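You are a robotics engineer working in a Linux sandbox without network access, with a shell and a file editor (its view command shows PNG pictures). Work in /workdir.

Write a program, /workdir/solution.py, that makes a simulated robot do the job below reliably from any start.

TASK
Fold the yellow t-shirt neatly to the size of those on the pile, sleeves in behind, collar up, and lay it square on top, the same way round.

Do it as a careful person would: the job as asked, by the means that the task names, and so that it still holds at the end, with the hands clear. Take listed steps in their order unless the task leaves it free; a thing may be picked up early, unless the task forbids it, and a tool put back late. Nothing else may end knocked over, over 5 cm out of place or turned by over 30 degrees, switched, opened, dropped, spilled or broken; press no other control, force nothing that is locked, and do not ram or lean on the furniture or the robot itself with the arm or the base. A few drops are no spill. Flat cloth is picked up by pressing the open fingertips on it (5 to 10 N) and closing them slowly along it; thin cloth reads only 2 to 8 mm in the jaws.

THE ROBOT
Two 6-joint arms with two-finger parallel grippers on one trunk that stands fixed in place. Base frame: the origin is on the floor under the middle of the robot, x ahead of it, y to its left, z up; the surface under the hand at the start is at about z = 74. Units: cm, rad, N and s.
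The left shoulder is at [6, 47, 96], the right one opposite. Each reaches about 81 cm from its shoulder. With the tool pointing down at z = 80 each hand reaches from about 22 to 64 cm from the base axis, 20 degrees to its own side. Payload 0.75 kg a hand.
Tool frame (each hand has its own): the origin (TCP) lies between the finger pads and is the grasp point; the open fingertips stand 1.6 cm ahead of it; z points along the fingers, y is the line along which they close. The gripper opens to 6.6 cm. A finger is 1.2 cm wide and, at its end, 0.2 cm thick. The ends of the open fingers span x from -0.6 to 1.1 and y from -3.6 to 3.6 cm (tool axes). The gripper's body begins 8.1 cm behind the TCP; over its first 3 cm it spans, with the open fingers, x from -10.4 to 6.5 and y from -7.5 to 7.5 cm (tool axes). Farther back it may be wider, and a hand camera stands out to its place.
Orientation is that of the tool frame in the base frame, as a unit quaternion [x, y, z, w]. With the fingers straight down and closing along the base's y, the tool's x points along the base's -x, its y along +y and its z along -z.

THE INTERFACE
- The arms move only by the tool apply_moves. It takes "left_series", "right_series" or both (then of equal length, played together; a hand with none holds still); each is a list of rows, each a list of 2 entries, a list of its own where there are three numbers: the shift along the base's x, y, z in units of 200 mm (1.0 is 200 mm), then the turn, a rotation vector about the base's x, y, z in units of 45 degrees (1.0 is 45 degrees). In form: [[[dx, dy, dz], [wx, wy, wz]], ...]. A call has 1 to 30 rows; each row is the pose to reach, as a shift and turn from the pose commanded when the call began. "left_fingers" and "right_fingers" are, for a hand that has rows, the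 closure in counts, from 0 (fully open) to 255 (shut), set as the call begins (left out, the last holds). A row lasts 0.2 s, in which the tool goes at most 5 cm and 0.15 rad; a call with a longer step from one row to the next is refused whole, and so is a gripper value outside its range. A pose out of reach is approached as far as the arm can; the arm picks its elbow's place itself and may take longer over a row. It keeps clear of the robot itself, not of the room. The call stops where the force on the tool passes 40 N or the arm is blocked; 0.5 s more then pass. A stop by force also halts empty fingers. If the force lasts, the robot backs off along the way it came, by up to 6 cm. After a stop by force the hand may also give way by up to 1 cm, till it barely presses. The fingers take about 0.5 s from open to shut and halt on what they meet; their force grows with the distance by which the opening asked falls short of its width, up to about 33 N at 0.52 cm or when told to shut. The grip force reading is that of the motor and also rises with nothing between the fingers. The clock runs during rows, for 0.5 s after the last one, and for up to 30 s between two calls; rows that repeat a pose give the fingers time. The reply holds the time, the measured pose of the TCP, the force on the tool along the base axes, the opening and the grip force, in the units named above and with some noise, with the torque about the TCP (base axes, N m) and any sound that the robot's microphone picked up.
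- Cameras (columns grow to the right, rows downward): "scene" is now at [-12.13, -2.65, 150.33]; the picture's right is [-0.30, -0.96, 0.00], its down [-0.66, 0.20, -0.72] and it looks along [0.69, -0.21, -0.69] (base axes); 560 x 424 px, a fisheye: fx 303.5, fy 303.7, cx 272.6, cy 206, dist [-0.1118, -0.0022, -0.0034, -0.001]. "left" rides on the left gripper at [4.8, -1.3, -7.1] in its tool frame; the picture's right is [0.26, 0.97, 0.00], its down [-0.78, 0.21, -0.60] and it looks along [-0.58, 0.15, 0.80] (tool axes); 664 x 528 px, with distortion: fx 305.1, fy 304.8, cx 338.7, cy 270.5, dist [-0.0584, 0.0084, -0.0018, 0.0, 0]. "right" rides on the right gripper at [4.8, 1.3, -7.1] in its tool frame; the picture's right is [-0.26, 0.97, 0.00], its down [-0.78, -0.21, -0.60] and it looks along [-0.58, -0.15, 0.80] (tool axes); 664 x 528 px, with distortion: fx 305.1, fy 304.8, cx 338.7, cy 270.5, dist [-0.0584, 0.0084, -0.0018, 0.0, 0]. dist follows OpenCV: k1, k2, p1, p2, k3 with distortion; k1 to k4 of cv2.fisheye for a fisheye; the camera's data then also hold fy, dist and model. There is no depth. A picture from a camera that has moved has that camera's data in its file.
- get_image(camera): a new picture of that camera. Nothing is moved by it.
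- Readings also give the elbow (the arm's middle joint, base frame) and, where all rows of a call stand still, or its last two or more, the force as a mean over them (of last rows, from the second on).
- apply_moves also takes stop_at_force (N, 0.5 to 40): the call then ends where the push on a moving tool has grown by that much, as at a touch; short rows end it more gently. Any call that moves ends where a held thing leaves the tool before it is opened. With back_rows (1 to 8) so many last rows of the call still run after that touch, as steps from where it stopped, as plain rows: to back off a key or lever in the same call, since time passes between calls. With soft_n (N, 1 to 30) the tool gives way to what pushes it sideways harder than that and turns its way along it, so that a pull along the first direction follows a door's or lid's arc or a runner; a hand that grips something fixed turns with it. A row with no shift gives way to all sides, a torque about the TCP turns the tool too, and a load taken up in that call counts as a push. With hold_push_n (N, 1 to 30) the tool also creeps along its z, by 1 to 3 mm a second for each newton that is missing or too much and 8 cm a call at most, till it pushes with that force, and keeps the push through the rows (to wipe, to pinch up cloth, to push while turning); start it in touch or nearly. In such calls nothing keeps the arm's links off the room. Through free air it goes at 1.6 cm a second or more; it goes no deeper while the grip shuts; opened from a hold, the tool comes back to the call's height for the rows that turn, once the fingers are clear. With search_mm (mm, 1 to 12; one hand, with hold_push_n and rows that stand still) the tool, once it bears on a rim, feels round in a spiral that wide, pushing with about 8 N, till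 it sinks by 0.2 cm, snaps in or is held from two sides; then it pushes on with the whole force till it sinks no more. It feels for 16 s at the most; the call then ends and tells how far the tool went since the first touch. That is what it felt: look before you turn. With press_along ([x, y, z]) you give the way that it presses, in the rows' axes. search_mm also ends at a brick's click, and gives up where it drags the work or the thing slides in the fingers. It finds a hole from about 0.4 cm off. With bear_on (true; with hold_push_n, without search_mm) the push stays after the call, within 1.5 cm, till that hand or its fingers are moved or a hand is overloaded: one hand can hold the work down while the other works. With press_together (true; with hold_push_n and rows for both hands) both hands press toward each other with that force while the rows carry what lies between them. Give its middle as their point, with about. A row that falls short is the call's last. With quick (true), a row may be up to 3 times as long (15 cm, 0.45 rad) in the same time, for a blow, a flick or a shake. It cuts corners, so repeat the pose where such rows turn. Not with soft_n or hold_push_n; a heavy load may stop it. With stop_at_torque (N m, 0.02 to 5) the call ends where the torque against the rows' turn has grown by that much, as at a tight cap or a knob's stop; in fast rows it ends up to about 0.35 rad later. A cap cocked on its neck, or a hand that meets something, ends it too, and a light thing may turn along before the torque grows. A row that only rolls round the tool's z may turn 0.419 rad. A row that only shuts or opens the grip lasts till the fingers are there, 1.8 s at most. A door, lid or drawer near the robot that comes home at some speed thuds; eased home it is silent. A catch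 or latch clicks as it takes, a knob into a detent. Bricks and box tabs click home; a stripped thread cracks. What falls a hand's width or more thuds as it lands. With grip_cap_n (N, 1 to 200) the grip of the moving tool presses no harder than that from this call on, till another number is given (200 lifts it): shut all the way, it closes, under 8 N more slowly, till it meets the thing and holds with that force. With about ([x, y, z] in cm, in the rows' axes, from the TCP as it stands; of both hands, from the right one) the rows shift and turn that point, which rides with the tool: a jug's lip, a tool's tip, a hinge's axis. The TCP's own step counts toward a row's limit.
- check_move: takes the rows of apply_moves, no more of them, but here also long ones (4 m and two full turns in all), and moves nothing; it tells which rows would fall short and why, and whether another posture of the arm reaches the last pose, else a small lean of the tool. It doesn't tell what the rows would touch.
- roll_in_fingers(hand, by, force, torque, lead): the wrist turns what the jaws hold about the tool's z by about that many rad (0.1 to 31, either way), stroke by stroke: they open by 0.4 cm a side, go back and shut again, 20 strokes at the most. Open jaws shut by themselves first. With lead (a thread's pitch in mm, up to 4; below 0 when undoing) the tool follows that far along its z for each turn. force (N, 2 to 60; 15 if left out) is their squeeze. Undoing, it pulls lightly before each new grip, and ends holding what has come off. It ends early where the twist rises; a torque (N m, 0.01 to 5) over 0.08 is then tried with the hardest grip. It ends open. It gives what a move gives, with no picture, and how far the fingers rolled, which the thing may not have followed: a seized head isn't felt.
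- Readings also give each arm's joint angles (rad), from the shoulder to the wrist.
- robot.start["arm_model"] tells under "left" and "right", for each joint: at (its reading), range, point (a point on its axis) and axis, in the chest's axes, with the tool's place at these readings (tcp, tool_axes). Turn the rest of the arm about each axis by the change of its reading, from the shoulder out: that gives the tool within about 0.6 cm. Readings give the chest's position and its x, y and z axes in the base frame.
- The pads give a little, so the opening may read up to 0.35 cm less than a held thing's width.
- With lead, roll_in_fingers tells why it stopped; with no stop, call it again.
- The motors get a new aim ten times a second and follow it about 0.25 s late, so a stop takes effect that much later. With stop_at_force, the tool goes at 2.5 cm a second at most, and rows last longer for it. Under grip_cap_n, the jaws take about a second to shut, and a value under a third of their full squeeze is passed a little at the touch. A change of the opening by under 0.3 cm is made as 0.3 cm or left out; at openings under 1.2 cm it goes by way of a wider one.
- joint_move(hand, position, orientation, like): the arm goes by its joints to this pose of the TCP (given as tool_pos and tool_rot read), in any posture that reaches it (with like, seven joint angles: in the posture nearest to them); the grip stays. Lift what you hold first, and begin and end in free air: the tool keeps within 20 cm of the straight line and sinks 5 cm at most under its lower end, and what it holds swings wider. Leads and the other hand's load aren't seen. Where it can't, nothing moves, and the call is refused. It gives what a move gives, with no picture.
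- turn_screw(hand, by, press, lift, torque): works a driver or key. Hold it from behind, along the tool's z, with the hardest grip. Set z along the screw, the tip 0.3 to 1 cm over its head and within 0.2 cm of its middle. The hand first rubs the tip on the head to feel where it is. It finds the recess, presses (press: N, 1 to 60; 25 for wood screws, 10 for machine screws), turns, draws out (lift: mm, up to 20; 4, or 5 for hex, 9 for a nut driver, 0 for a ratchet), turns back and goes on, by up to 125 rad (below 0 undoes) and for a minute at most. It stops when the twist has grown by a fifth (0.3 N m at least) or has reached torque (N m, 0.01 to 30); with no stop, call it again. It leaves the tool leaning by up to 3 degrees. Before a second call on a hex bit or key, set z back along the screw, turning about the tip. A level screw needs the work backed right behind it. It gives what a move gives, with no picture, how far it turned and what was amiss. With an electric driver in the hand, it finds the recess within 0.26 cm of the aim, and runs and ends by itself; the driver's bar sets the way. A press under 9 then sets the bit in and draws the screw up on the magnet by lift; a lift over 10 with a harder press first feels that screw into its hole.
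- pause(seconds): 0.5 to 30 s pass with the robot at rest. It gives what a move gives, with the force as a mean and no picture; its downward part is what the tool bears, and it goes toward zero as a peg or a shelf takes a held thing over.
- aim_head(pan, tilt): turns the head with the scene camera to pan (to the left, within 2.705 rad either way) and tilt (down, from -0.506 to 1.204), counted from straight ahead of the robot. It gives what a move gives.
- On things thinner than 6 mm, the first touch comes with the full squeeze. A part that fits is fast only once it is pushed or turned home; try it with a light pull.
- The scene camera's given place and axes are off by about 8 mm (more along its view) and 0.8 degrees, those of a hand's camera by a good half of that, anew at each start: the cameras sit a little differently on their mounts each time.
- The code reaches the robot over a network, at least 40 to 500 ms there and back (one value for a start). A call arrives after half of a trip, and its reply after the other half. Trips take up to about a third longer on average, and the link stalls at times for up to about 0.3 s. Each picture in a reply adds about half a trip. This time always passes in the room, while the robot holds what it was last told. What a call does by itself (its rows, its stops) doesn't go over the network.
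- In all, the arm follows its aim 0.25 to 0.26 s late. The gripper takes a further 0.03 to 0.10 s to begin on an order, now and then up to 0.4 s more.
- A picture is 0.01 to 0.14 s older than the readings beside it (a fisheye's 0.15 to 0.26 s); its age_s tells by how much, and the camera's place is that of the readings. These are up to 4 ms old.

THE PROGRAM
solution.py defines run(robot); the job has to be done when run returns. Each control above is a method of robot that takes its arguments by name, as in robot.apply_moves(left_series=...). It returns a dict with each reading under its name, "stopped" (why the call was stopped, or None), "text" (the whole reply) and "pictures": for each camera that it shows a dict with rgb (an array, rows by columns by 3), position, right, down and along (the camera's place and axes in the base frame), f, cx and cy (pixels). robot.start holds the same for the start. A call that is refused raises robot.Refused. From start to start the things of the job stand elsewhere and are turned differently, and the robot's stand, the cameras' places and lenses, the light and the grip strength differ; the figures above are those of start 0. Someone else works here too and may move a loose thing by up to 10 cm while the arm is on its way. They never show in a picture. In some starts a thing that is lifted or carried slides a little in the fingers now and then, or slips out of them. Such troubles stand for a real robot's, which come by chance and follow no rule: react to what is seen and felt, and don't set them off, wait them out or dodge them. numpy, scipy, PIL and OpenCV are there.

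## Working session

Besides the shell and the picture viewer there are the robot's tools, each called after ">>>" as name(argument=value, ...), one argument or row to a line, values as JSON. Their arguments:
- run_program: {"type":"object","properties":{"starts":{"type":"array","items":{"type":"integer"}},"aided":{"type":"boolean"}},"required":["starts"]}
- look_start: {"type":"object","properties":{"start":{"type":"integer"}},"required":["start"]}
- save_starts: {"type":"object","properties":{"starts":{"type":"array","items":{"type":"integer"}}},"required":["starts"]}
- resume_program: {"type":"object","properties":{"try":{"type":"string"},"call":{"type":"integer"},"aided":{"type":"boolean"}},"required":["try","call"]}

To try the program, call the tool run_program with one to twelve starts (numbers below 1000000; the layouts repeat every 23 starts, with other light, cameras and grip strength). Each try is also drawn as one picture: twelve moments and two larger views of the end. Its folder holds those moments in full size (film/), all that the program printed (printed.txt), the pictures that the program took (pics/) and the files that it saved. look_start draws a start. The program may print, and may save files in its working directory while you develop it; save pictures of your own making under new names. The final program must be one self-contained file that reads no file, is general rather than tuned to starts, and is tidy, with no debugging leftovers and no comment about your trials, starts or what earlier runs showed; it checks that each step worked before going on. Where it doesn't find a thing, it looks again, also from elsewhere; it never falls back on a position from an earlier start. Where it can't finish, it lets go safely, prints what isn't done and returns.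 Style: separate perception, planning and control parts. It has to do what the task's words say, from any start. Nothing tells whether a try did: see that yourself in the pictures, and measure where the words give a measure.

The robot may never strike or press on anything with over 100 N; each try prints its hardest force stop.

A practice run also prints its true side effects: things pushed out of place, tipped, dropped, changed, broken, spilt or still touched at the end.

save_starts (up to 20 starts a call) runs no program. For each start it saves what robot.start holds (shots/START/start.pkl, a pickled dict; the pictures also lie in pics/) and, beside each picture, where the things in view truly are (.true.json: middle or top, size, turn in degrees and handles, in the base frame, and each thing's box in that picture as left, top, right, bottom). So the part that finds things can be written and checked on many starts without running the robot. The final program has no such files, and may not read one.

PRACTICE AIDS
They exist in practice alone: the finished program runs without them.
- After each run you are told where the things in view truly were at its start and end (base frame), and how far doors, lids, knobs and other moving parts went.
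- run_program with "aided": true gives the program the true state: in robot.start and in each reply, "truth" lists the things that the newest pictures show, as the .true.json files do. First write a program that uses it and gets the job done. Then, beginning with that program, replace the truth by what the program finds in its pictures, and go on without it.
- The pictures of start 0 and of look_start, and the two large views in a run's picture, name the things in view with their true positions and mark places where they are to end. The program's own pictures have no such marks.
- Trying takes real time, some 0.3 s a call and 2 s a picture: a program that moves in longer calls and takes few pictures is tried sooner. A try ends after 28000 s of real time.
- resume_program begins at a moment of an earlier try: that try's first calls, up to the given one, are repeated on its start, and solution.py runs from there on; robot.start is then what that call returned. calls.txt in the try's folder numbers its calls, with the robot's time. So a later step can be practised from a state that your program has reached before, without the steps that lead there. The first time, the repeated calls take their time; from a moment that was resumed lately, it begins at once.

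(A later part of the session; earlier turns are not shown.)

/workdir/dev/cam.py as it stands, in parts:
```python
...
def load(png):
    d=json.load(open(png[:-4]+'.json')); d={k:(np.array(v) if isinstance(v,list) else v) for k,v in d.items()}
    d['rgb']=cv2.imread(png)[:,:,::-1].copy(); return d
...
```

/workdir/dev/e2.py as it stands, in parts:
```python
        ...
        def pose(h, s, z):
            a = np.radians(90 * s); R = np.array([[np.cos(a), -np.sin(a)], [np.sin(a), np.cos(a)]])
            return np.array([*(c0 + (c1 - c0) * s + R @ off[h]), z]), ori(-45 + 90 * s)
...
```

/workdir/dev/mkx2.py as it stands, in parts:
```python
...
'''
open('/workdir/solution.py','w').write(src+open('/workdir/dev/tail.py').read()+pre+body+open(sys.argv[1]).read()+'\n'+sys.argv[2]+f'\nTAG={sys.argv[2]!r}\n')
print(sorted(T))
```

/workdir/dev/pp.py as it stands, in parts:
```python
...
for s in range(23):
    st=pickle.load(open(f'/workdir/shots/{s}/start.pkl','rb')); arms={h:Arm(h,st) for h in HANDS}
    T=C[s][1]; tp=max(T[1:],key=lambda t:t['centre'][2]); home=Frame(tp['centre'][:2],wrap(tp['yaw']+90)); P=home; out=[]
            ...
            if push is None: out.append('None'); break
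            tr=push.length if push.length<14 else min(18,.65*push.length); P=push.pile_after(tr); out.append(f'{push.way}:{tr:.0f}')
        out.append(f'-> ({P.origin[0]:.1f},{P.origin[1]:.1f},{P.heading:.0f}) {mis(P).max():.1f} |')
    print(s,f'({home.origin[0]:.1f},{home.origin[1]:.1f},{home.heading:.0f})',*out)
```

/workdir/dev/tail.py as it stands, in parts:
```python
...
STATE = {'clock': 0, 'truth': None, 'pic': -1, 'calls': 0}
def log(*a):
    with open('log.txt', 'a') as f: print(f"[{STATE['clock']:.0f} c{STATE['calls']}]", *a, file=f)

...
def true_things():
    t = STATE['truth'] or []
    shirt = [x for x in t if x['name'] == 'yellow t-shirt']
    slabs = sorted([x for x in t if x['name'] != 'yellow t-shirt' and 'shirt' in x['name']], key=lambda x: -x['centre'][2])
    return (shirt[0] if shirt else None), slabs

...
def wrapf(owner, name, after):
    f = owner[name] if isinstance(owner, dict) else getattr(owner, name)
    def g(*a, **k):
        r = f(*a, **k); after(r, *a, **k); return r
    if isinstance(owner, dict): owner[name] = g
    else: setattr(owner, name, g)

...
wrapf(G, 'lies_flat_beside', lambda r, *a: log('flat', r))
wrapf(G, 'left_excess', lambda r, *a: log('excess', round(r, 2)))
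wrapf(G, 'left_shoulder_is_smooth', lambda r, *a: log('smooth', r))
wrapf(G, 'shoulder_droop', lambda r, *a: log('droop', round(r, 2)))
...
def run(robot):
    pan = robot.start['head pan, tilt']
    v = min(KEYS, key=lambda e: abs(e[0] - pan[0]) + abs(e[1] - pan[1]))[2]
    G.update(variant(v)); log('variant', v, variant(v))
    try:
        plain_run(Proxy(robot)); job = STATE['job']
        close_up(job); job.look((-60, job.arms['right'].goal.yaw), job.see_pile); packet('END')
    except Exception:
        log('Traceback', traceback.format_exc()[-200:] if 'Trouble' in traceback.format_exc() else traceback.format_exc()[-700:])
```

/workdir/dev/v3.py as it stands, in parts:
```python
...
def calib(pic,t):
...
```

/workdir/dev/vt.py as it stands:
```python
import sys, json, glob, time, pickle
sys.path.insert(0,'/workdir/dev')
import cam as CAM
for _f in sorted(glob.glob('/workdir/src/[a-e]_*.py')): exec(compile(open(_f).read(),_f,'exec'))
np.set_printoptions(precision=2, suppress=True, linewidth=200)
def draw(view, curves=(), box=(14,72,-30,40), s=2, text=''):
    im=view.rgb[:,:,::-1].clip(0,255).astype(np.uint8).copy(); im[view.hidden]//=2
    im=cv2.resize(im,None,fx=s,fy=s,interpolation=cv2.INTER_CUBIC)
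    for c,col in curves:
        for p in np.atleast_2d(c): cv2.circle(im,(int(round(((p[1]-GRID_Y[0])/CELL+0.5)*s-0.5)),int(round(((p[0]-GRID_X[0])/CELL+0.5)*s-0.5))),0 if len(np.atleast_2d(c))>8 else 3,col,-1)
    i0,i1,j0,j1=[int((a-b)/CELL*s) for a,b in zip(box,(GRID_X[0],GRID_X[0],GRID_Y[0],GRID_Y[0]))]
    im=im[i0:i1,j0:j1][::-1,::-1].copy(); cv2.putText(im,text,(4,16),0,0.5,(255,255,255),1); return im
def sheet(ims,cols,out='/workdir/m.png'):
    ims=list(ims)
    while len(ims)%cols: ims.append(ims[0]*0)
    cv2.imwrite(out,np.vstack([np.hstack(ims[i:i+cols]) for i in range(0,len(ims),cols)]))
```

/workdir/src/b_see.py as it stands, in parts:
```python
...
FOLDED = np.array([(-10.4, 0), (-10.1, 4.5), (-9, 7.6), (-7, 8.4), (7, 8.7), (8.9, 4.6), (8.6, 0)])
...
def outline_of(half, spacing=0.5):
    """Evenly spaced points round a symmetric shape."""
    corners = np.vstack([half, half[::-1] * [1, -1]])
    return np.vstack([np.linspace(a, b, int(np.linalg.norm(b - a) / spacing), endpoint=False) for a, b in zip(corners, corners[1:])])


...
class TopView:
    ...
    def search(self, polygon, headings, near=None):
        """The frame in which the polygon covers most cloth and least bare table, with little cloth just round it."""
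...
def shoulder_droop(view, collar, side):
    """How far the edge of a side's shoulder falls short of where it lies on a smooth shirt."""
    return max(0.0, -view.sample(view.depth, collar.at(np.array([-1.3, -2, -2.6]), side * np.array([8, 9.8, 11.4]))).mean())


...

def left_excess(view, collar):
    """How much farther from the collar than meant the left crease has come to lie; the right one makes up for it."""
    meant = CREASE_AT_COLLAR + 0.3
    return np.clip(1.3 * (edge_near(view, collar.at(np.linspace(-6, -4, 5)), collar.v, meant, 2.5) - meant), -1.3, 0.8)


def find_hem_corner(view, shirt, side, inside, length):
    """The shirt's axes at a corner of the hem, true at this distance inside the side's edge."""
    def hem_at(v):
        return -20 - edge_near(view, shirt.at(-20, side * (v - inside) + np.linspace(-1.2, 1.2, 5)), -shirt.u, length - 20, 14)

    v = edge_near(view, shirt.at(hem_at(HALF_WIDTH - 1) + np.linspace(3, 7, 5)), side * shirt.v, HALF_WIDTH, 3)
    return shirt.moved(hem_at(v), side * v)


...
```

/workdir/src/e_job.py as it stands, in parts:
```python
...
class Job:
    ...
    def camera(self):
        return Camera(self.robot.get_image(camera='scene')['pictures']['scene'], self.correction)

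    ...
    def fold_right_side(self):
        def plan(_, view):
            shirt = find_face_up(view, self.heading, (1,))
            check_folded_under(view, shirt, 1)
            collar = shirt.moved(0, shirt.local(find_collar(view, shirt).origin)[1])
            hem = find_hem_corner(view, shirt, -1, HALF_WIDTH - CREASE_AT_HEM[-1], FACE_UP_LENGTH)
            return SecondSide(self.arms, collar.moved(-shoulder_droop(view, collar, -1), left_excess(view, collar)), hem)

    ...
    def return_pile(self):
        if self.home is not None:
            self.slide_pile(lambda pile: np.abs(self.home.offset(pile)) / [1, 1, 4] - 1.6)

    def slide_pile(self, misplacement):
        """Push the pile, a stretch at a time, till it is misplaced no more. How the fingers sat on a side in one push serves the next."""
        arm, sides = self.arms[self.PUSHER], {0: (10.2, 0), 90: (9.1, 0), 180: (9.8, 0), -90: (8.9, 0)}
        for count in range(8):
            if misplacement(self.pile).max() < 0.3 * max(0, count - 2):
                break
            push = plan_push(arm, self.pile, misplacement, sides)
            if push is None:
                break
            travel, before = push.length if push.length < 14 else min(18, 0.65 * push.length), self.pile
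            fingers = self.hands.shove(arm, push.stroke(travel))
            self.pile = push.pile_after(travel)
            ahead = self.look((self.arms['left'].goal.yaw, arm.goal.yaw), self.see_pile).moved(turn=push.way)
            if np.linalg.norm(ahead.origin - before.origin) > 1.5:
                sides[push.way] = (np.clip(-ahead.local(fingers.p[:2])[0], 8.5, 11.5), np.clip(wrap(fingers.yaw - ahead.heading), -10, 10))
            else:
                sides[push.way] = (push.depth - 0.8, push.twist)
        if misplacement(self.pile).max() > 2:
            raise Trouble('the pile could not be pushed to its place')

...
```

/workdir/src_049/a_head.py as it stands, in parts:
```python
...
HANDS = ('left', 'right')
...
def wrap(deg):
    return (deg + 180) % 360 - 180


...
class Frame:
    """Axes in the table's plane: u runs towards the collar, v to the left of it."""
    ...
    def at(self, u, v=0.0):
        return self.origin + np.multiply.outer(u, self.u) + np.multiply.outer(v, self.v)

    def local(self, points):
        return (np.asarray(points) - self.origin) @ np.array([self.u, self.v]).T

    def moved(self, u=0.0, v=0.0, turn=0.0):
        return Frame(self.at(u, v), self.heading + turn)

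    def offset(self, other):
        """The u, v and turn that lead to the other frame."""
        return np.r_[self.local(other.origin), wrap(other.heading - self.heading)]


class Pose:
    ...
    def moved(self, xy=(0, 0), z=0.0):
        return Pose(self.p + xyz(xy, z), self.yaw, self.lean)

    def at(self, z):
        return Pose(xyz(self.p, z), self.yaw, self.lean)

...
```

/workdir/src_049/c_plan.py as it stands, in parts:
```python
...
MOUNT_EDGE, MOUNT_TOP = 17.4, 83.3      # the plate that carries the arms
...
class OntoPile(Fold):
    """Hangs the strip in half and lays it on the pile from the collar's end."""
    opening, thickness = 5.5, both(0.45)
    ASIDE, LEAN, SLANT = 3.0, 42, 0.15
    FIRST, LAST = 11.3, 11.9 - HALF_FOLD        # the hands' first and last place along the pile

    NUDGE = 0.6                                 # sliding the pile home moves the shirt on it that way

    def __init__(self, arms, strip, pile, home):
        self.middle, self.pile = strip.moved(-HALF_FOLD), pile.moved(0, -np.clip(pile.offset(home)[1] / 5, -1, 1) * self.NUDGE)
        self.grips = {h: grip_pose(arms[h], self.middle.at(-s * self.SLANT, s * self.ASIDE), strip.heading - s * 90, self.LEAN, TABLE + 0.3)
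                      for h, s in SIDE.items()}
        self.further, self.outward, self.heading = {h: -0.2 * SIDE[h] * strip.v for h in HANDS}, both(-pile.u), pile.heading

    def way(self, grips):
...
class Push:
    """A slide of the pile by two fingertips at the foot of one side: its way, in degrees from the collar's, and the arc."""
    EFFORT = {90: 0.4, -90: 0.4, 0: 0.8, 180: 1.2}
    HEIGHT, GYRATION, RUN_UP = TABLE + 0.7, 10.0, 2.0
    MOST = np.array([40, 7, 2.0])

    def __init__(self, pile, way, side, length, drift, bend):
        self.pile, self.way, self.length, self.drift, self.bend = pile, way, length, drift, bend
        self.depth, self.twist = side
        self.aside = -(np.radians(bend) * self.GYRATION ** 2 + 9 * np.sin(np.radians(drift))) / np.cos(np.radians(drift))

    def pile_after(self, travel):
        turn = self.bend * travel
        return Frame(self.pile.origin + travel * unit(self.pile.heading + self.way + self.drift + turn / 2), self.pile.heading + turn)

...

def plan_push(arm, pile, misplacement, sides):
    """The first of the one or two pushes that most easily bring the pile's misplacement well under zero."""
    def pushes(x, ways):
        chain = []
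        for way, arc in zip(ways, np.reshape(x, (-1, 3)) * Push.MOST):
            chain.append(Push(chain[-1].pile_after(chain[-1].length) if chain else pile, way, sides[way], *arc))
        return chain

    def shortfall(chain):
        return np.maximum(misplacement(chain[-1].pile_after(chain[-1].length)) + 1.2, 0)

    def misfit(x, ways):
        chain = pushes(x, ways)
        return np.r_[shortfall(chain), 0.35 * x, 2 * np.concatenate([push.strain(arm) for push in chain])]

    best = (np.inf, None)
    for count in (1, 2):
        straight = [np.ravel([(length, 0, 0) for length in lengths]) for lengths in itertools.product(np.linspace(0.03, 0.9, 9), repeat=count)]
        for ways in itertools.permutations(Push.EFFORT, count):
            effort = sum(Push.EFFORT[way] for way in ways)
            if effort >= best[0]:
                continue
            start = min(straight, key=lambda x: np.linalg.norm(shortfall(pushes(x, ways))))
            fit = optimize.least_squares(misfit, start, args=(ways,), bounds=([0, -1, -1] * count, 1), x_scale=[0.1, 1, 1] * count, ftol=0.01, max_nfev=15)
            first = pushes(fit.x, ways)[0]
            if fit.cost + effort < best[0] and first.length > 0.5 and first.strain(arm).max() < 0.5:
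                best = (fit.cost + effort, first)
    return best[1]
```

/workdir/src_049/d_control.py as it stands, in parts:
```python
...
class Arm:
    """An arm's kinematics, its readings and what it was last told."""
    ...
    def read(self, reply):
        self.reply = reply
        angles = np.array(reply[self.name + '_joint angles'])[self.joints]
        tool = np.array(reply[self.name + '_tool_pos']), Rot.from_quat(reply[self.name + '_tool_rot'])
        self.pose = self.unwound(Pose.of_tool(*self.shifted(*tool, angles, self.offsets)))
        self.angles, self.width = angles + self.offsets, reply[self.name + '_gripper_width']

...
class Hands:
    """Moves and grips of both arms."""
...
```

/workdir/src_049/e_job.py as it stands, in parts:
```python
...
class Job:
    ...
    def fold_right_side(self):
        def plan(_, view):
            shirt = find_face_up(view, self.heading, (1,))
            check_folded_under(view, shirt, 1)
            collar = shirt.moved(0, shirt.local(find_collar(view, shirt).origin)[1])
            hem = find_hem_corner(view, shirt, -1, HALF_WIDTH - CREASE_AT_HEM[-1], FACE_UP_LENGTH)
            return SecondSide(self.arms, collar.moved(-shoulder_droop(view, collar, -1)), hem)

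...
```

```bash
cd /workdir; nproc; cp -r src src_052; python - <<'EOF'
import re
p='src/b_see.py'; s=open(p).read()
i=s.index('def left_excess'); j=s.index('def find_hem_corner'); s=s[:i]+s[j:]
open(p,'w').write(s)
p='src/e_job.py'; s=open(p).read()
s=s.replace("collar.moved(-shoulder_droop(view, collar, -1), left_excess(view, collar))","collar.moved(-shoulder_droop(view, collar, -1))")
open(p,'w').write(s)
p='src/c_plan.py'; s=open(p).read()
s=s.replace("ASIDE, LEAN, SLANT = 3.0, 42, 0.15","ASIDE, LEAN, SLANT = 3.0, 42, 0.35").replace("NUDGE = 0.6 ","NUDGE = 0.5 ")
open(p,'w').write(s)
p='dev/tail.py'; s=open(p).read()
s=s.replace("wrapf(G, 'left_excess', lambda r, *a: log('excess', round(r, 2)))\n","")
open(p,'w').write(s)
EOF
cat > dev/pt.py <<'EOF'
"""pt.py runs: planned against true pushes"""
import sys,re,glob,numpy as np
sys.path.insert(0,'/workdir/dev')
from vt import *
R=[]
for d in sorted(sum((glob.glob(f'/workdir/runs/{r}_start*') for r in sys.argv[1:]),[])):
    try: L=open(d+'/log.txt').read().splitlines()
    except: continue
    P=None; push=None; loaded=0; S=[]
    for l in L:
        if 'picked OntoPile' in l: loaded=1
        if 'STOP' in l: push=None
        m=re.search(r'\] pile \((.*?)\) true \[(.*?)\] true \[(.*?)\]',l)
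        if m:
            x=list(map(float,m[1].split(','))); F=Frame(x[:2],x[2]); S.append([F.moved(*map(float,m[k].split())) for k in (2,3)])
            if push:
                w,n,dr,t=push; q=Push(P,w,(9,0),n,dr,t/n); tr=n if n<14 else min(18,.65*n); E=q.pile_after(tr).moved(turn=w); o=E.offset(F.moved(turn=w))
                R.append([loaded,w,tr,t*tr/n,dr,*o]); push=None
            P=F
        m=re.search(r'push way (\S+) len (\S+) drift (\S+) turn (\S+)',l)
        if m: push=list(map(float,m.groups()))
    if S and sys.argv[1]=='052': print(d[-3:],[np.round(a.offset(b),1) for a,b in zip(S[0],S[-1])])
R=np.array(R)
for ld in (0,1):
  for w in (90,-90,0,180):
    r=R[(R[:,0]==ld)&(R[:,1]==w)]
    if len(r)>3:
        A=np.c_[np.ones(len(r)),r[:,2],r[:,3],r[:,4]*r[:,2]/57]
        print(ld,w,len(r),'mean',r[:,5:].mean(0),'sd',r[:,5:].std(0))
        for k in (5,6,7):
            c=np.linalg.lstsq(A,r[:,k],rcond=None)[0]; print('    ',c,(r[:,k]-A@c).std().round(2))
EOF
python dev/pt.py 052 051 048 047 046 045 044 043
```

```text
2
316 [array([0., 0., 0.]), array([0., 0., 0.])]
316 [array([0., 0., 0.]), array([0., 0., 0.])]
400 [array([-0.6, -0.3,  3.8]), array([-0.4,  0.9,  7.8])]
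401 [array([-0.3,  0.1, -0.5]), array([-0.3,  1.4,  1.5])]
402 [array([-0.1,  1.1,  1.3]), array([0.1, 1.7, 3.3])]
403 [array([0.4, 1.9, 0.1]), array([0.1, 3.3, 3.1])]
404 [array([-0.7, -1.1, -3.8]), array([-0.7,  0.1,  0.2])]
405 [array([-0.3,  0.4,  4.5]), array([-0.3,  1.8,  7.5])]
406 [array([-0.3,  0.3,  1.9]), array([-0.1,  2.3,  5.9])]
407 [array([-0.1,  1.3,  2.3]), array([-0.4,  2.6,  6.3])]
408 [array([0.5, 0.7, 2.1]), array([0.4, 2.2, 5.1])]
409 [array([0.8, 0.8, 0.3]), array([0.7, 2.2, 2.3])]
410 [array([-0.6,  0.7,  1.9]), array([-0.6,  2.1,  4.9])]
411 [array([-0.4,  0.6,  1.5]), array([-0.7,  2.3,  4.5])]
401 [array([-0.3, -0.7, -4.5]), array([-0.3,  0.9, -0.5])]
412 [array([-1. , -0.4,  4. ]), array([-0.2,  0.7,  8. ])]
413 [array([-0.1,  0.7, -0.6]), array([0.1, 2.9, 3.4])]
414 [array([-0.6,  0.8, -0.6]), array([-0.7,  2.9,  5.4])]
415 [array([-0.5,  0.4,  4.5]), array([-0.3,  2.5,  7.5])]
416 [array([-0.2,  0.7,  6.7]), array([0.1, 1.3, 6.7])]
417 [array([0.2, 0.3, 0.6]), array([-0. ,  2. ,  2.6])]
418 [array([0.2, 0.2, 2.9]), array([0.2, 2.4, 6.9])]
419 [array([ 0.5,  1.8, -7. ]), array([ 0.5,  2.7, -2. ])]
420 [array([0.2, 0.2, 1.9]), array([0.2, 1.7, 4.9])]
421 [array([ 1.1,  0.7, -0.8]), array([1.2, 2.7, 4.2])]
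422 [array([1. , 0.6, 5.5]), array([1. , 2.6, 8.5])]
502 [array([-0.6,  0.6, -1.2]), array([-0.8,  2.5,  4.8])]
503 [array([-0.2,  0.1, -0.1]), array([-0.3,  2.3,  5.9])]
513 [array([-1.,  1.,  0.]), array([-1.3,  0.6,  3. ])]
514 [array([ 0. , -0.2, -2.2]), array([ 0.5, -0.5,  1.8])]
516 [array([ 0.1, -0. , -0.2]), array([0. , 1.3, 1.8])]
517 [array([-0. ,  0.9,  5.1]), array([0.7, 0.8, 7.1])]
519 [array([-0. , -0.3, -1.4]), array([-0.3,  1.1, -0.4])]
530 [array([-0.4,  0. ,  6.4]), array([-0.3,  1.9,  8.4])]
531 [array([0.5, 0.7, 1.8]), array([0.7, 0.5, 3.8])]
532 [array([-0.2,  1.9,  0.4]), array([-0.3,  3.6,  3.4])]
533 [array([-0.5,  1.4,  1.8]), array([-0.4,  2.9,  3.8])]
534 [array([-0.2, -0.7, -6.9]), array([ 0.1,  0.8, -2.9])]
0 90 63 mean [0.46 0.25 2.34] sd [0.65 0.65 3.38]
     [-0.29  0.07  0.02  0.14] 0.53
     [-0.49  0.07  0.03 -0.65] 0.53
     [-1.79  0.43 -0.13  1.61] 2.89
0 -90 8 mean [ 0.23  0.09 -1.21] sd [0.41 0.53 2.61]
     [ 0.25 -0.    0.02  0.55] 0.4
     [-0.5   0.01 -0.1   1.13] 0.08
     [-4.55  0.11 -0.56  3.72] 0.83
1 90 16 mean [0.59 0.27 1.69] sd [0.52 0.48 3.  ]
     [ 0.76 -0.03  0.08 -0.7 ] 0.43
     [ 0.34 -0.02 -0.05  0.89] 0.41
     [ 2.79 -0.18 -0.24  3.16] 2.79
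1 -90 65 mean [ 0.75 -0.   -0.88] sd [0.8  0.44 3.43]
     [-0.78  0.15  0.   -0.05] 0.5
     [ 0.08 -0.    0.03 -0.05] 0.4
     [ 1.36 -0.17  0.23  0.92] 3.07
```

```bash
cd /workdir; python - <<'EOF'
p='src/e_job.py'; s=open(p).read()
s=s.replace("""        if self.home is not None:
            self.slide_pile(lambda pile: np.abs(self.home.offset(pile)) / [1, 1, 4] - 1.6)
""","""        if self.home is not None:
            self.slide_pile(way_home(self.pile, self.home))
""")
s=s.replace("if misplacement(self.pile).max() < 0.3 * max(0, count - 2):","if misplacement(self.pile).max() < min(0.25 * count, 1.2):")
open(p,'w').write(s)
p='src/c_plan.py'; s=open(p).read()
s=s.replace('''def plan_push(arm''','''def way_home(pile, home):
    """The measure of misplacement for sliding the pile back: clear of the arms' plate, and a little beyond, as its lowest shirt trails."""
    goal = home.moved(0, 0.8 * np.sign(pile.offset(home)[1]))

    def misplacement(now):
        return np.r_[np.abs(goal.offset(now)) / [1, 1, 4] - [2.2, 1.4, 2], MOUNT_EDGE + 2.2 - now.at(*outline_of(FOLDED).T)[:, 0].min()]

    return misplacement


def plan_push(arm''')
open(p,'w').write(s)
EOF
cat > dev/ps.py <<'EOF'
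"""ps.py effort lengthweight seeds: noisy pushes over the layouts"""
exec(open("/workdir/dev/vt.py").read())
E,W,N=float(sys.argv[1]),float(sys.argv[2]),int(sys.argv[3])
Push.EFFORT={90:E,-90:E,0:E+0.4,180:E+0.8}
src=open('/workdir/src/c_plan.py').read(); src=src[src.index('def plan_push'):src.index('# ---',src.index('def plan_push')) if '# ---' in src[src.index('def plan_push'):] else None]
exec(src.replace('0.35 * x','np.tile([%f, 0.35, 0.35], len(ways)) * x'%W))
C=pickle.load(open('/workdir/dev/calib.pkl','rb'))
sides={0: (10.2, 0), 90: (9.1, 0), 180: (9.8, 0), -90: (8.9, 0)}
tot=[]
for s in range(23):
    st=pickle.load(open(f'/workdir/shots/{s}/start.pkl','rb')); arms={h:Arm(h,st) for h in HANDS}
    T=C[s][1]; tp=max(T[1:],key=lambda t:t['centre'][2]); home=Frame(tp['centre'][:2],wrap(tp['yaw']+90))
    for k in range(N):
        rng=np.random.default_rng(100*s+k); P=home; out=[]; row=[]
        for name in ('in','back'):
            mis=(lambda p:OntoPile.misplacement(arms,p)) if name=='in' else way_home(P,home); n=d=0
            for c in range(8):
                if mis(P).max()<min(0.25*c,1.2): break
                push=plan_push(arms['right'],P,mis,sides)
                if push is None: out.append('None'); break
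                tr=push.length if push.length<14 else min(18,.65*push.length); P=push.pile_after(tr); out.append(f'{push.way}:{tr:.0f}'); n+=1; d+=tr
                P=P.moved(turn=push.way).moved(0.06*tr+rng.normal(0,.5),rng.normal(0,.5),(0.2*tr if push.way==90 else -0.08*tr)+rng.normal(0,3)).moved(turn=-push.way)
            out.append(f'-> ({P.origin[0]:.1f},{P.origin[1]:.1f},{P.heading:.0f}) {mis(P).max():.1f} |'); row+=[n,d,mis(P).max()]
        tot.append(row); print(s,*out,home.offset(P).round(1),flush=True)
tot=np.array(tot); print('mean',tot.mean(0),'max',tot.max(0))
EOF
cd dev; (time python ps.py 0.4 0.35 2 > /tmp/ps_a.txt) 2>&1 | grep real & python ps.py 0.8 1.0 2 > /tmp/ps_b.txt; wait; tail -1 /tmp/ps_a.txt; cat /tmp/ps_b.txt
```

```text
real	0m6.160s
mean [ 1.91 20.67 -0.93  1.89 20.94 -0.68] max [ 4.   52.7   0.61  5.   55.73  0.19]
0 90:16 90:8 -> (39.6,-20.4,26) -0.9 | -90:17 -90:8 -> (45.9,-45.4,3) -1.1 | [ 0.6 -0.5  2.8]
0 90:16 90:8 -> (38.9,-20.8,23) -1.6 | -90:16 -90:8 -> (45.0,-46.3,4) -0.8 | [-0.3 -1.4  4.2]
1 90:13 90:5 -> (34.1,-19.3,7) -1.6 | -90:13 -90:6 -> (35.7,-41.0,-6) -0.0 | [ 2.2 -2.  -4.1]
1 90:13 90:6 -> (34.9,-18.6,6) -2.2 | -90:14 -90:6 -> (34.3,-40.6,-3) -0.5 | [ 0.8 -1.7 -0.9]
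2 90:8 -> (41.3,-18.4,21) -1.8 | -90:10 -> (45.4,-27.9,21) -0.9 | [ 1.  -1.3  3.1]
2 90:8 -> (41.1,-17.6,16) -1.6 | -90:10 -> (44.9,-27.6,16) -1.3 | [ 0.5 -0.9 -1.8]
3 90:13 90:6 -> (35.5,-22.5,19) -1.3 | -90:13 -90:7 -> (41.7,-42.4,16) -1.3 | [ 0.  -0.9 -1.6]
3 90:13 90:7 -> (36.1,-21.5,12) -0.3 | -90:14 -90:6 -> (40.4,-42.5,13) -0.8 | [-1.2 -0.6 -4.6]
4 90:17 90:6 -> (38.2,-17.4,6) -1.3 | -90:16 -90:8 -> (35.4,-43.4,-5) -0.5 | [-0.1 -1.7 -0.4]
4 90:17 90:6 -> (37.1,-18.0,-1) -0.3 | -90:16 -90:7 -> (37.4,-42.9,-3) -0.4 | [ 1.8 -1.   1.5]
5 90:6 -> (36.8,-20.6,26) -1.1 | -90:7 -> (41.1,-27.1,22) -0.0 | [ 1.2 -1.4 -7.9]
5 90:6 -> (36.7,-21.7,26) -1.1 | -90:6 -> (39.9,-27.2,28) -1.4 | [ 0.  -0.8 -1.8]
6 90:12 -> (37.0,-17.3,3) -1.6 | -90:13 -> (36.2,-30.6,-5) -0.9 | [-0.4 -1.3 -0.5]
6 90:12 -> (36.9,-16.7,7) -1.7 | -90:13 -> (37.5,-31.0,-8) -0.6 | [ 0.8 -1.6 -2.6]
7 -90:5 90:13 90:7 -> (32.2,-14.8,-1) 0.0 | -90:11 -90:6 -> (30.3,-31.9,-1) -0.4 | [ 1.4 -0.9 -1.4]
7 -90:5 90:13 90:7 -> (33.3,-15.7,-11) -0.6 | -90:10 -90:5 -> (30.4,-31.8,-6) -0.3 | [ 1.5 -0.8 -6. ]
8 90:9 -90:1 -> (45.8,-17.8,28) -0.4 | -90:10 -> (49.1,-25.8,8) -0.6 | [-0.6 -0.   0.7]
8 90:9 90:8 -90:9 -> (45.3,-18.4,24) 0.1 | -90:9 90:2 -> (48.0,-26.7,0) -0.3 | [-1.9 -0.8 -6.7]
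9 90:10 90:5 -> (41.7,-14.7,2) -0.3 | -90:11 -90:6 -> (38.4,-32.1,-30) -0.5 | [-0.2 -1.7 -0.3]
9 90:10 90:6 -90:2 -> (41.7,-16.8,7) -0.0 | -90:10 90:5 -90:10 -> (40.6,-32.2,-27) -0.4 | [ 1.8 -0.7  3.4]
10 90:5 -> (34.0,-21.3,16) -0.6 | -90:6 -> (35.9,-28.6,8) -0.3 | [ 0.9 -1.9 -1. ]
10 90:5 -> (33.7,-20.7,8) -1.2 | -90:7 -> (34.0,-28.5,6) -0.6 | [-0.9 -1.6 -3.1]
11 90:10 -90:9 90:10 -> (33.0,-15.5,-6) -0.6 | -90:11 -> (33.0,-27.2,11) -0.7 | [ 1.5 -1.5 -0.6]
11 90:10 -90:8 -> (34.1,-22.8,14) -0.9 | 90:9 -90:13 -> (33.2,-27.5,9) -0.3 | [ 1.7 -1.9 -3.1]
12 90:16 90:8 -> (34.5,-19.5,9) -1.9 | -90:18 -90:8 -> (35.8,-47.7,3) -0.4 | [ 0.7 -1.8  2.5]
12 90:16 90:7 -> (33.8,-21.2,16) -0.5 | -90:17 -90:8 -> (36.1,-47.2,3) -0.9 | [ 1.  -1.3  2.7]
13 90:12 -> (40.3,-15.1,5) -0.3 | -90:13 -> (39.9,-28.2,-12) -1.2 | [ 0.7 -0.6 -2.5]
13 90:12 -> (40.2,-14.7,2) -0.3 | -90:13 -> (39.1,-28.7,-8) -0.9 | [-0.1 -1.3  2.4]
14 90:12 90:7 -> (36.2,-19.6,14) -2.3 | -90:13 -90:6 -> (38.8,-40.9,-11) -0.2 | [ 1.3 -2.  -0.8]
14 90:12 90:8 -> (37.5,-17.4,6) -1.8 | -90:14 -90:6 -> (37.6,-39.1,-4) -0.5 | [-0.2 -0.4  6.2]
15 90:12 90:5 -> (35.2,-18.7,5) -1.9 | -90:12 -90:7 -> (32.6,-37.3,-18) -0.4 | [-1.8 -0.9  1.1]
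15 90:12 90:7 -> (36.5,-17.1,4) -2.3 | -90:13 -90:7 -> (34.3,-38.4,-16) -0.9 | [ 0.1 -1.3  3. ]
16 90:14 90:7 -> (38.5,-15.6,-5) -0.6 | -90:14 -90:7 -> (37.0,-37.4,-7) -1.2 | [-0.6 -0.7 -3.4]
16 90:14 90:7 -> (39.2,-14.5,-1) -0.4 | -90:15 -90:8 -> (37.8,-37.8,-9) -0.8 | [ 0.3 -1.1 -5. ]
17 90:13 -> (34.7,-16.1,-7) -1.3 | -90:10 -90:5 -> (32.0,-32.6,-10) 0.1 | [ 0.4 -2.3 -3.5]
17 90:13 -> (33.7,-16.2,-4) -1.3 | -90:10 -90:5 -> (31.7,-31.9,-6) -0.6 | [ 0.1 -1.6  0.1]
18 90:14 90:6 -> (38.1,-20.6,16) -0.9 | -90:14 -90:7 -> (42.3,-41.2,10) -0.3 | [-0.1  0.3 -4.4]
18 90:14 90:6 -> (37.4,-20.3,15) -1.4 | -90:15 -90:7 -> (43.5,-41.5,17) -0.9 | [ 1.  -0.3  3.1]
19 90:18 90:10 -> (37.7,-16.0,4) -1.3 | -90:18 -90:11 -> (35.8,-46.6,-6) -0.6 | [ 0.5 -1.6  0.2]
19 90:18 90:9 -> (37.7,-15.4,-1) -1.3 | -90:18 -90:11 -> (36.0,-46.2,-11) -0.8 | [ 0.6 -1.2 -4.7]
20 90:18 90:9 -> (40.4,-19.4,23) -1.8 | -90:18 -90:10 -> (46.6,-48.4,2) -1.0 | [-0.2 -0.8  4.1]
20 90:18 90:9 -> (40.7,-20.5,22) -0.8 | -90:18 -90:10 -> (47.0,-48.4,3) -0.8 | [ 0.1 -0.7  4.6]
21 90:11 -> (37.5,-15.6,-1) -1.5 | -90:13 -> (36.4,-28.4,-11) -1.0 | [ 1.2 -0.8 -1.1]
21 90:11 -> (36.1,-16.7,6) -1.9 | -90:11 -> (36.5,-29.3,-5) -0.5 | [ 1.4 -1.7  5.1]
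22 90:18 90:10 -> (38.8,-20.4,22) -1.8 | -90:18 -90:11 -> (48.5,-49.5,8) -0.6 | [-1.1 -1.6 -4.3]
22 90:18 90:11 -> (39.3,-17.8,20) -1.7 | -90:18 -90:13 -> (48.6,-48.6,13) -1.4 | [-0.7 -0.8  1.1]
mean [ 1.8  18.31 -1.14  1.72 18.39 -0.67] max [ 3.   29.38  0.1   3.   30.71  0.05]
```

```bash
cd /workdir; python - <<'EOF'
p='src/c_plan.py'; s=open(p).read()
s=s.replace("EFFORT = {90: 0.4, -90: 0.4, 0: 0.8, 180: 1.2}","EFFORT = {90: 0.8, -90: 0.8, 0: 1.2, 180: 1.6}")
s=s.replace("np.r_[shortfall(chain), 0.35 * x,","np.r_[shortfall(chain), np.tile([1, 0.35, 0.35], len(ways)) * x,")
open(p,'w').write(s)
EOF
cd dev; python ps.py 0.8 1.0 20 > /tmp/ps_b.txt; tail -1 /tmp/ps_b.txt; awk '{n=gsub(/:/,":"); if(n>6) print}' /tmp/ps_b.txt | head -20; grep -c None /tmp/ps_b.txt; cat mk2.py
```

```text
mean [ 1.78 18.18 -1.02  1.74 18.46 -0.62] max [ 4.   40.41  0.5   5.   44.43  0.6 ]
7 -90:5 90:13 90:6 -90:8 -> (32.8,-23.5,12) -0.2 | 90:8 -90:11 -90:6 -> (30.3,-31.9,-3) -0.3 | [ 1.4 -0.9 -3.4]
7 -90:5 90:13 90:6 -> (32.6,-15.6,-15) 0.1 | 90:7 -90:15 -90:7 -90:5 90:5 -> (30.9,-32.1,4) -0.2 | [ 2.  -1.1  3.8]
7 -90:5 -90:6 90:17 90:8 -> (33.7,-15.6,-14) -0.2 | 90:5 -90:15 -90:7 -90:7 90:9 -> (30.0,-31.1,-6) 0.1 | [ 1.1 -0.1 -5.9]
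7 -90:5 90:13 90:13 -90:9 -> (33.9,-19.6,3) -1.5 | 90:7 -90:12 -90:7 -> (31.2,-32.5,-4) 0.1 | [ 2.3 -1.5 -3.5]
7 -90:5 90:14 90:11 -90:11 -> (33.7,-22.1,7) -0.3 | 90:10 -90:13 -90:7 -> (30.5,-31.5,-8) 0.0 | [ 1.6 -0.5 -8.1]
7 -90:5 90:13 90:6 -> (32.8,-15.6,-12) -0.2 | 90:4 90:5 90:3 -90:18 -90:8 -> (30.4,-32.7,-2) -0.4 | [ 1.5 -1.7 -2.1]
7 -90:5 -90:6 90:16 90:9 -> (33.6,-16.4,-13) -1.0 | 90:3 -90:13 -90:6 -> (30.4,-32.7,-7) -0.3 | [ 1.5 -1.7 -6.7]
0
"""mk2.py variant.py start... : builds solution.py from src + development tail"""
import sys, pickle, glob
tab=[(*pickle.load(open(f'/workdir/shots/{s}/start.pkl','rb'))['head pan, tilt'],i) for i,s in enumerate(sys.argv[2:])]
src=''.join(open(f).read() for f in sorted(glob.glob('/workdir/src/[a-e]_*.py')))
open('/workdir/solution.py','w').write(src+open('/workdir/dev/tail.py').read()+f'\nKEYS={tab}\n'+open(sys.argv[1]).read())
print(len({t[:2] for t in tab}),'distinct keys')
```

```bash
cd /workdir; sed -i 's/v = min(KEYS, key/v = min(KEYS or [(0, 0, 0)], key/' dev/tail.py; cat > dev/w17.py <<'EOF'
USE_TRUTH = False
def variant(v):
    return dict(V=v)
#---
wrapf(Hands, 'pick_up', lambda r, self, fold, t: STATE.update(fold=fold, n=0))
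def hang(r, self, way, **k):
    if STATE.get('shove'):
        a = self.arms['right']; log('  stroke', a.pose.p, 'e', a.pose.p - a.goal.p, 'F', np.array(a.reply['right_ft_force']), 'M', np.array(a.reply['right_moment']) * 100, 'lean', a.pose.lean)
    elif isinstance(STATE.get('fold'), OntoPile) and STATE['n'] is not None:
        STATE['n'] += 1
        if STATE['n'] in (1,):
            STATE['job'].camera(); s, _ = true_things(); l, r = (self.arms[h].pose.p for h in HANDS)
            f = Frame((l + r)[:2] / 2, self.arms['left'].goal.yaw + 90)
            if s: log('hang', STATE['n'], 'z %.1f %.1f' % (l[2], r[2]), f.local(l[:2]), *[np.r_[f.local(q[:2]), q[2] - l[2]] for q in s['own_corners'] + [s['neck']]])
wrapf(Hands, 'follow', hang)
plain_shove = Hands.shove
def shove(self, arm, stroke):
    STATE['shove'] = True; r = plain_shove(self, arm, stroke); STATE['shove'] = False; return r
Hands.shove = shove
EOF
python dev/mk2.py dev/w17.py; cat dev/dry.py | head -60
```

```text
0 distinct keys
"""dry run of all motions on an ideal robot; reports stretch, roll, joint limits, hand distances, time"""
import os; exec(open("vt.py").read())
C=pickle.load(open('calib.pkl','rb'))
class Fake:
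    def __init__(s,st):
        s.start=st; s.r={k:v for k,v in st.items() if k!='pictures'}; s.r['stopped']=None; s.arms={h:Arm(h,st) for h in HANDS}; s.t=0; s.worst={}
        s.lim={h:np.array(st['arm_model'][h]['range'])[s.arms[h].joints] for h in HANDS}
    def apply_moves(s,**k):
        n=0
        for h in HANDS:
            rows=k.get(h+'_series')
            if h+'_fingers' in k: s.r[h+'_gripper_width']=0.6 if k[h+'_fingers']==255 else 5
            if not rows: continue
            assert len(rows)<=30; n=len(rows)
            p0=np.array(s.r[h+'_tool_pos']); r0=Rot.from_quat(s.r[h+'_tool_rot']); a=s.arms[h]; pp,pr=p0,r0
            for d,w in rows:
                p=p0+20*np.array(d); r=Rot.from_rotvec(np.array(w)*np.pi/4)*r0
                assert np.linalg.norm(p-pp)<=5 and (r*pr.inv()).magnitude()<=.15; pp,pr=p,r
                pose=Pose.of_tool(p,r); a.angles=a.inverse(pose,a.angles)
                m=np.degrees(np.minimum(a.angles-s.lim[h][:,0],s.lim[h][:,1]-a.angles))
                for key,val in ((h[0]+'joint',(round(m.min()),int(m.argmin()))),(h[0]+'mount',(round(mount_clearance(pose),1),)),(h[0]+'reach',(round(60-a.stretch(pose),1),)),(h[0]+'lean',(-round(np.hypot(*pose.lean)),)),(h[0]+'q5',(round(abs(np.degrees(a.angles[4]))),))):
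                    s.worst[key]=min(s.worst.get(key,(99,)),val)
            s.r[h+'_tool_pos']=p; s.r[h+'_tool_rot']=r.as_quat(); q=np.zeros(7); q[a.joints]=a.angles; s.r[h+'_joint angles']=q
        s.t+=0.2*n+0.7; return s.r
    def rep(s,tag):
        print(f'  {tag} t={s.t:.0f} cpu={time.process_time()-s.c:.1f}',' '.join(f'{k}:{",".join(map(str,v))}' for k,v in s.worst.items())); s.worst={}; s.c=time.process_time()
Arm.FRICTION_LAG=np.zeros(6)
exec(open(sys.argv[1]).read().split('#---')[0]); globals().update(variant(int(sys.argv[2])))
for s in map(int,sys.argv[3:]):
    f=Fake(pickle.load(open(f'/workdir/shots/{s}/start.pkl','rb'))); H=Hands(f); f.c=time.process_time(); print(s)
    T=C[s][1]; tp=max(T[1:],key=lambda t:t['centre'][2]); home=Frame(tp['centre'][:2],tp['yaw']+90)
    c=np.array(T[0]['own_corners'])[:,:2]; sh=Frame((c[0]+c[1])/2,bearing(c[1]-c[0])-90).moved(LENGTH)
    for p in tour_for_calibration(): H.follow([(p,4.5)],opening=0)
    f.rep('calib')
    def fold(tag,yaws,F):
        H.travel({h:Pose([38,SIDE[h]*40,102],y) for h,y in zip(HANDS,yaws)},5); H.hover(F.grips,5); print('    grips',[(x.p[:2].round(1),round(x.yaw),x.lean.round()) for x in F.grips.values()]); H.carry(H.pick_up(F,F.thickness)); H.release(F.outward,F.loosening); f.rep(tag); return F
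    hem=lambda: {h:sh.at(-LENGTH,SIDE[h]*13) for h in HANDS}
    if hem()['left'][0]<24: fold('draw',(-90,90),DrawOut(H.arms,sh,hem())); sh=sh.moved(24.6-hem()['left'][0])
    e=fold('flip',(-90,90),TurnOver(H.arms,sh,hem(),home)).last.moved(-36.2,0.5,180)
    fold('A',(-45,135),FirstSide(H.arms,e,e.moved(-38.3,14.3)))
    P=Frame(*eval(os.environ.get('P','(38,-18),-5')))
    s2=Frame((61.3,18.4),14)
    fold('B',(15,165),SecondSide(H.arms,s2,s2.moved(-38.3,-15)))
    fold('half',(11,11),OntoPile(H.arms,Frame((62.5,17),12),P,P))
```

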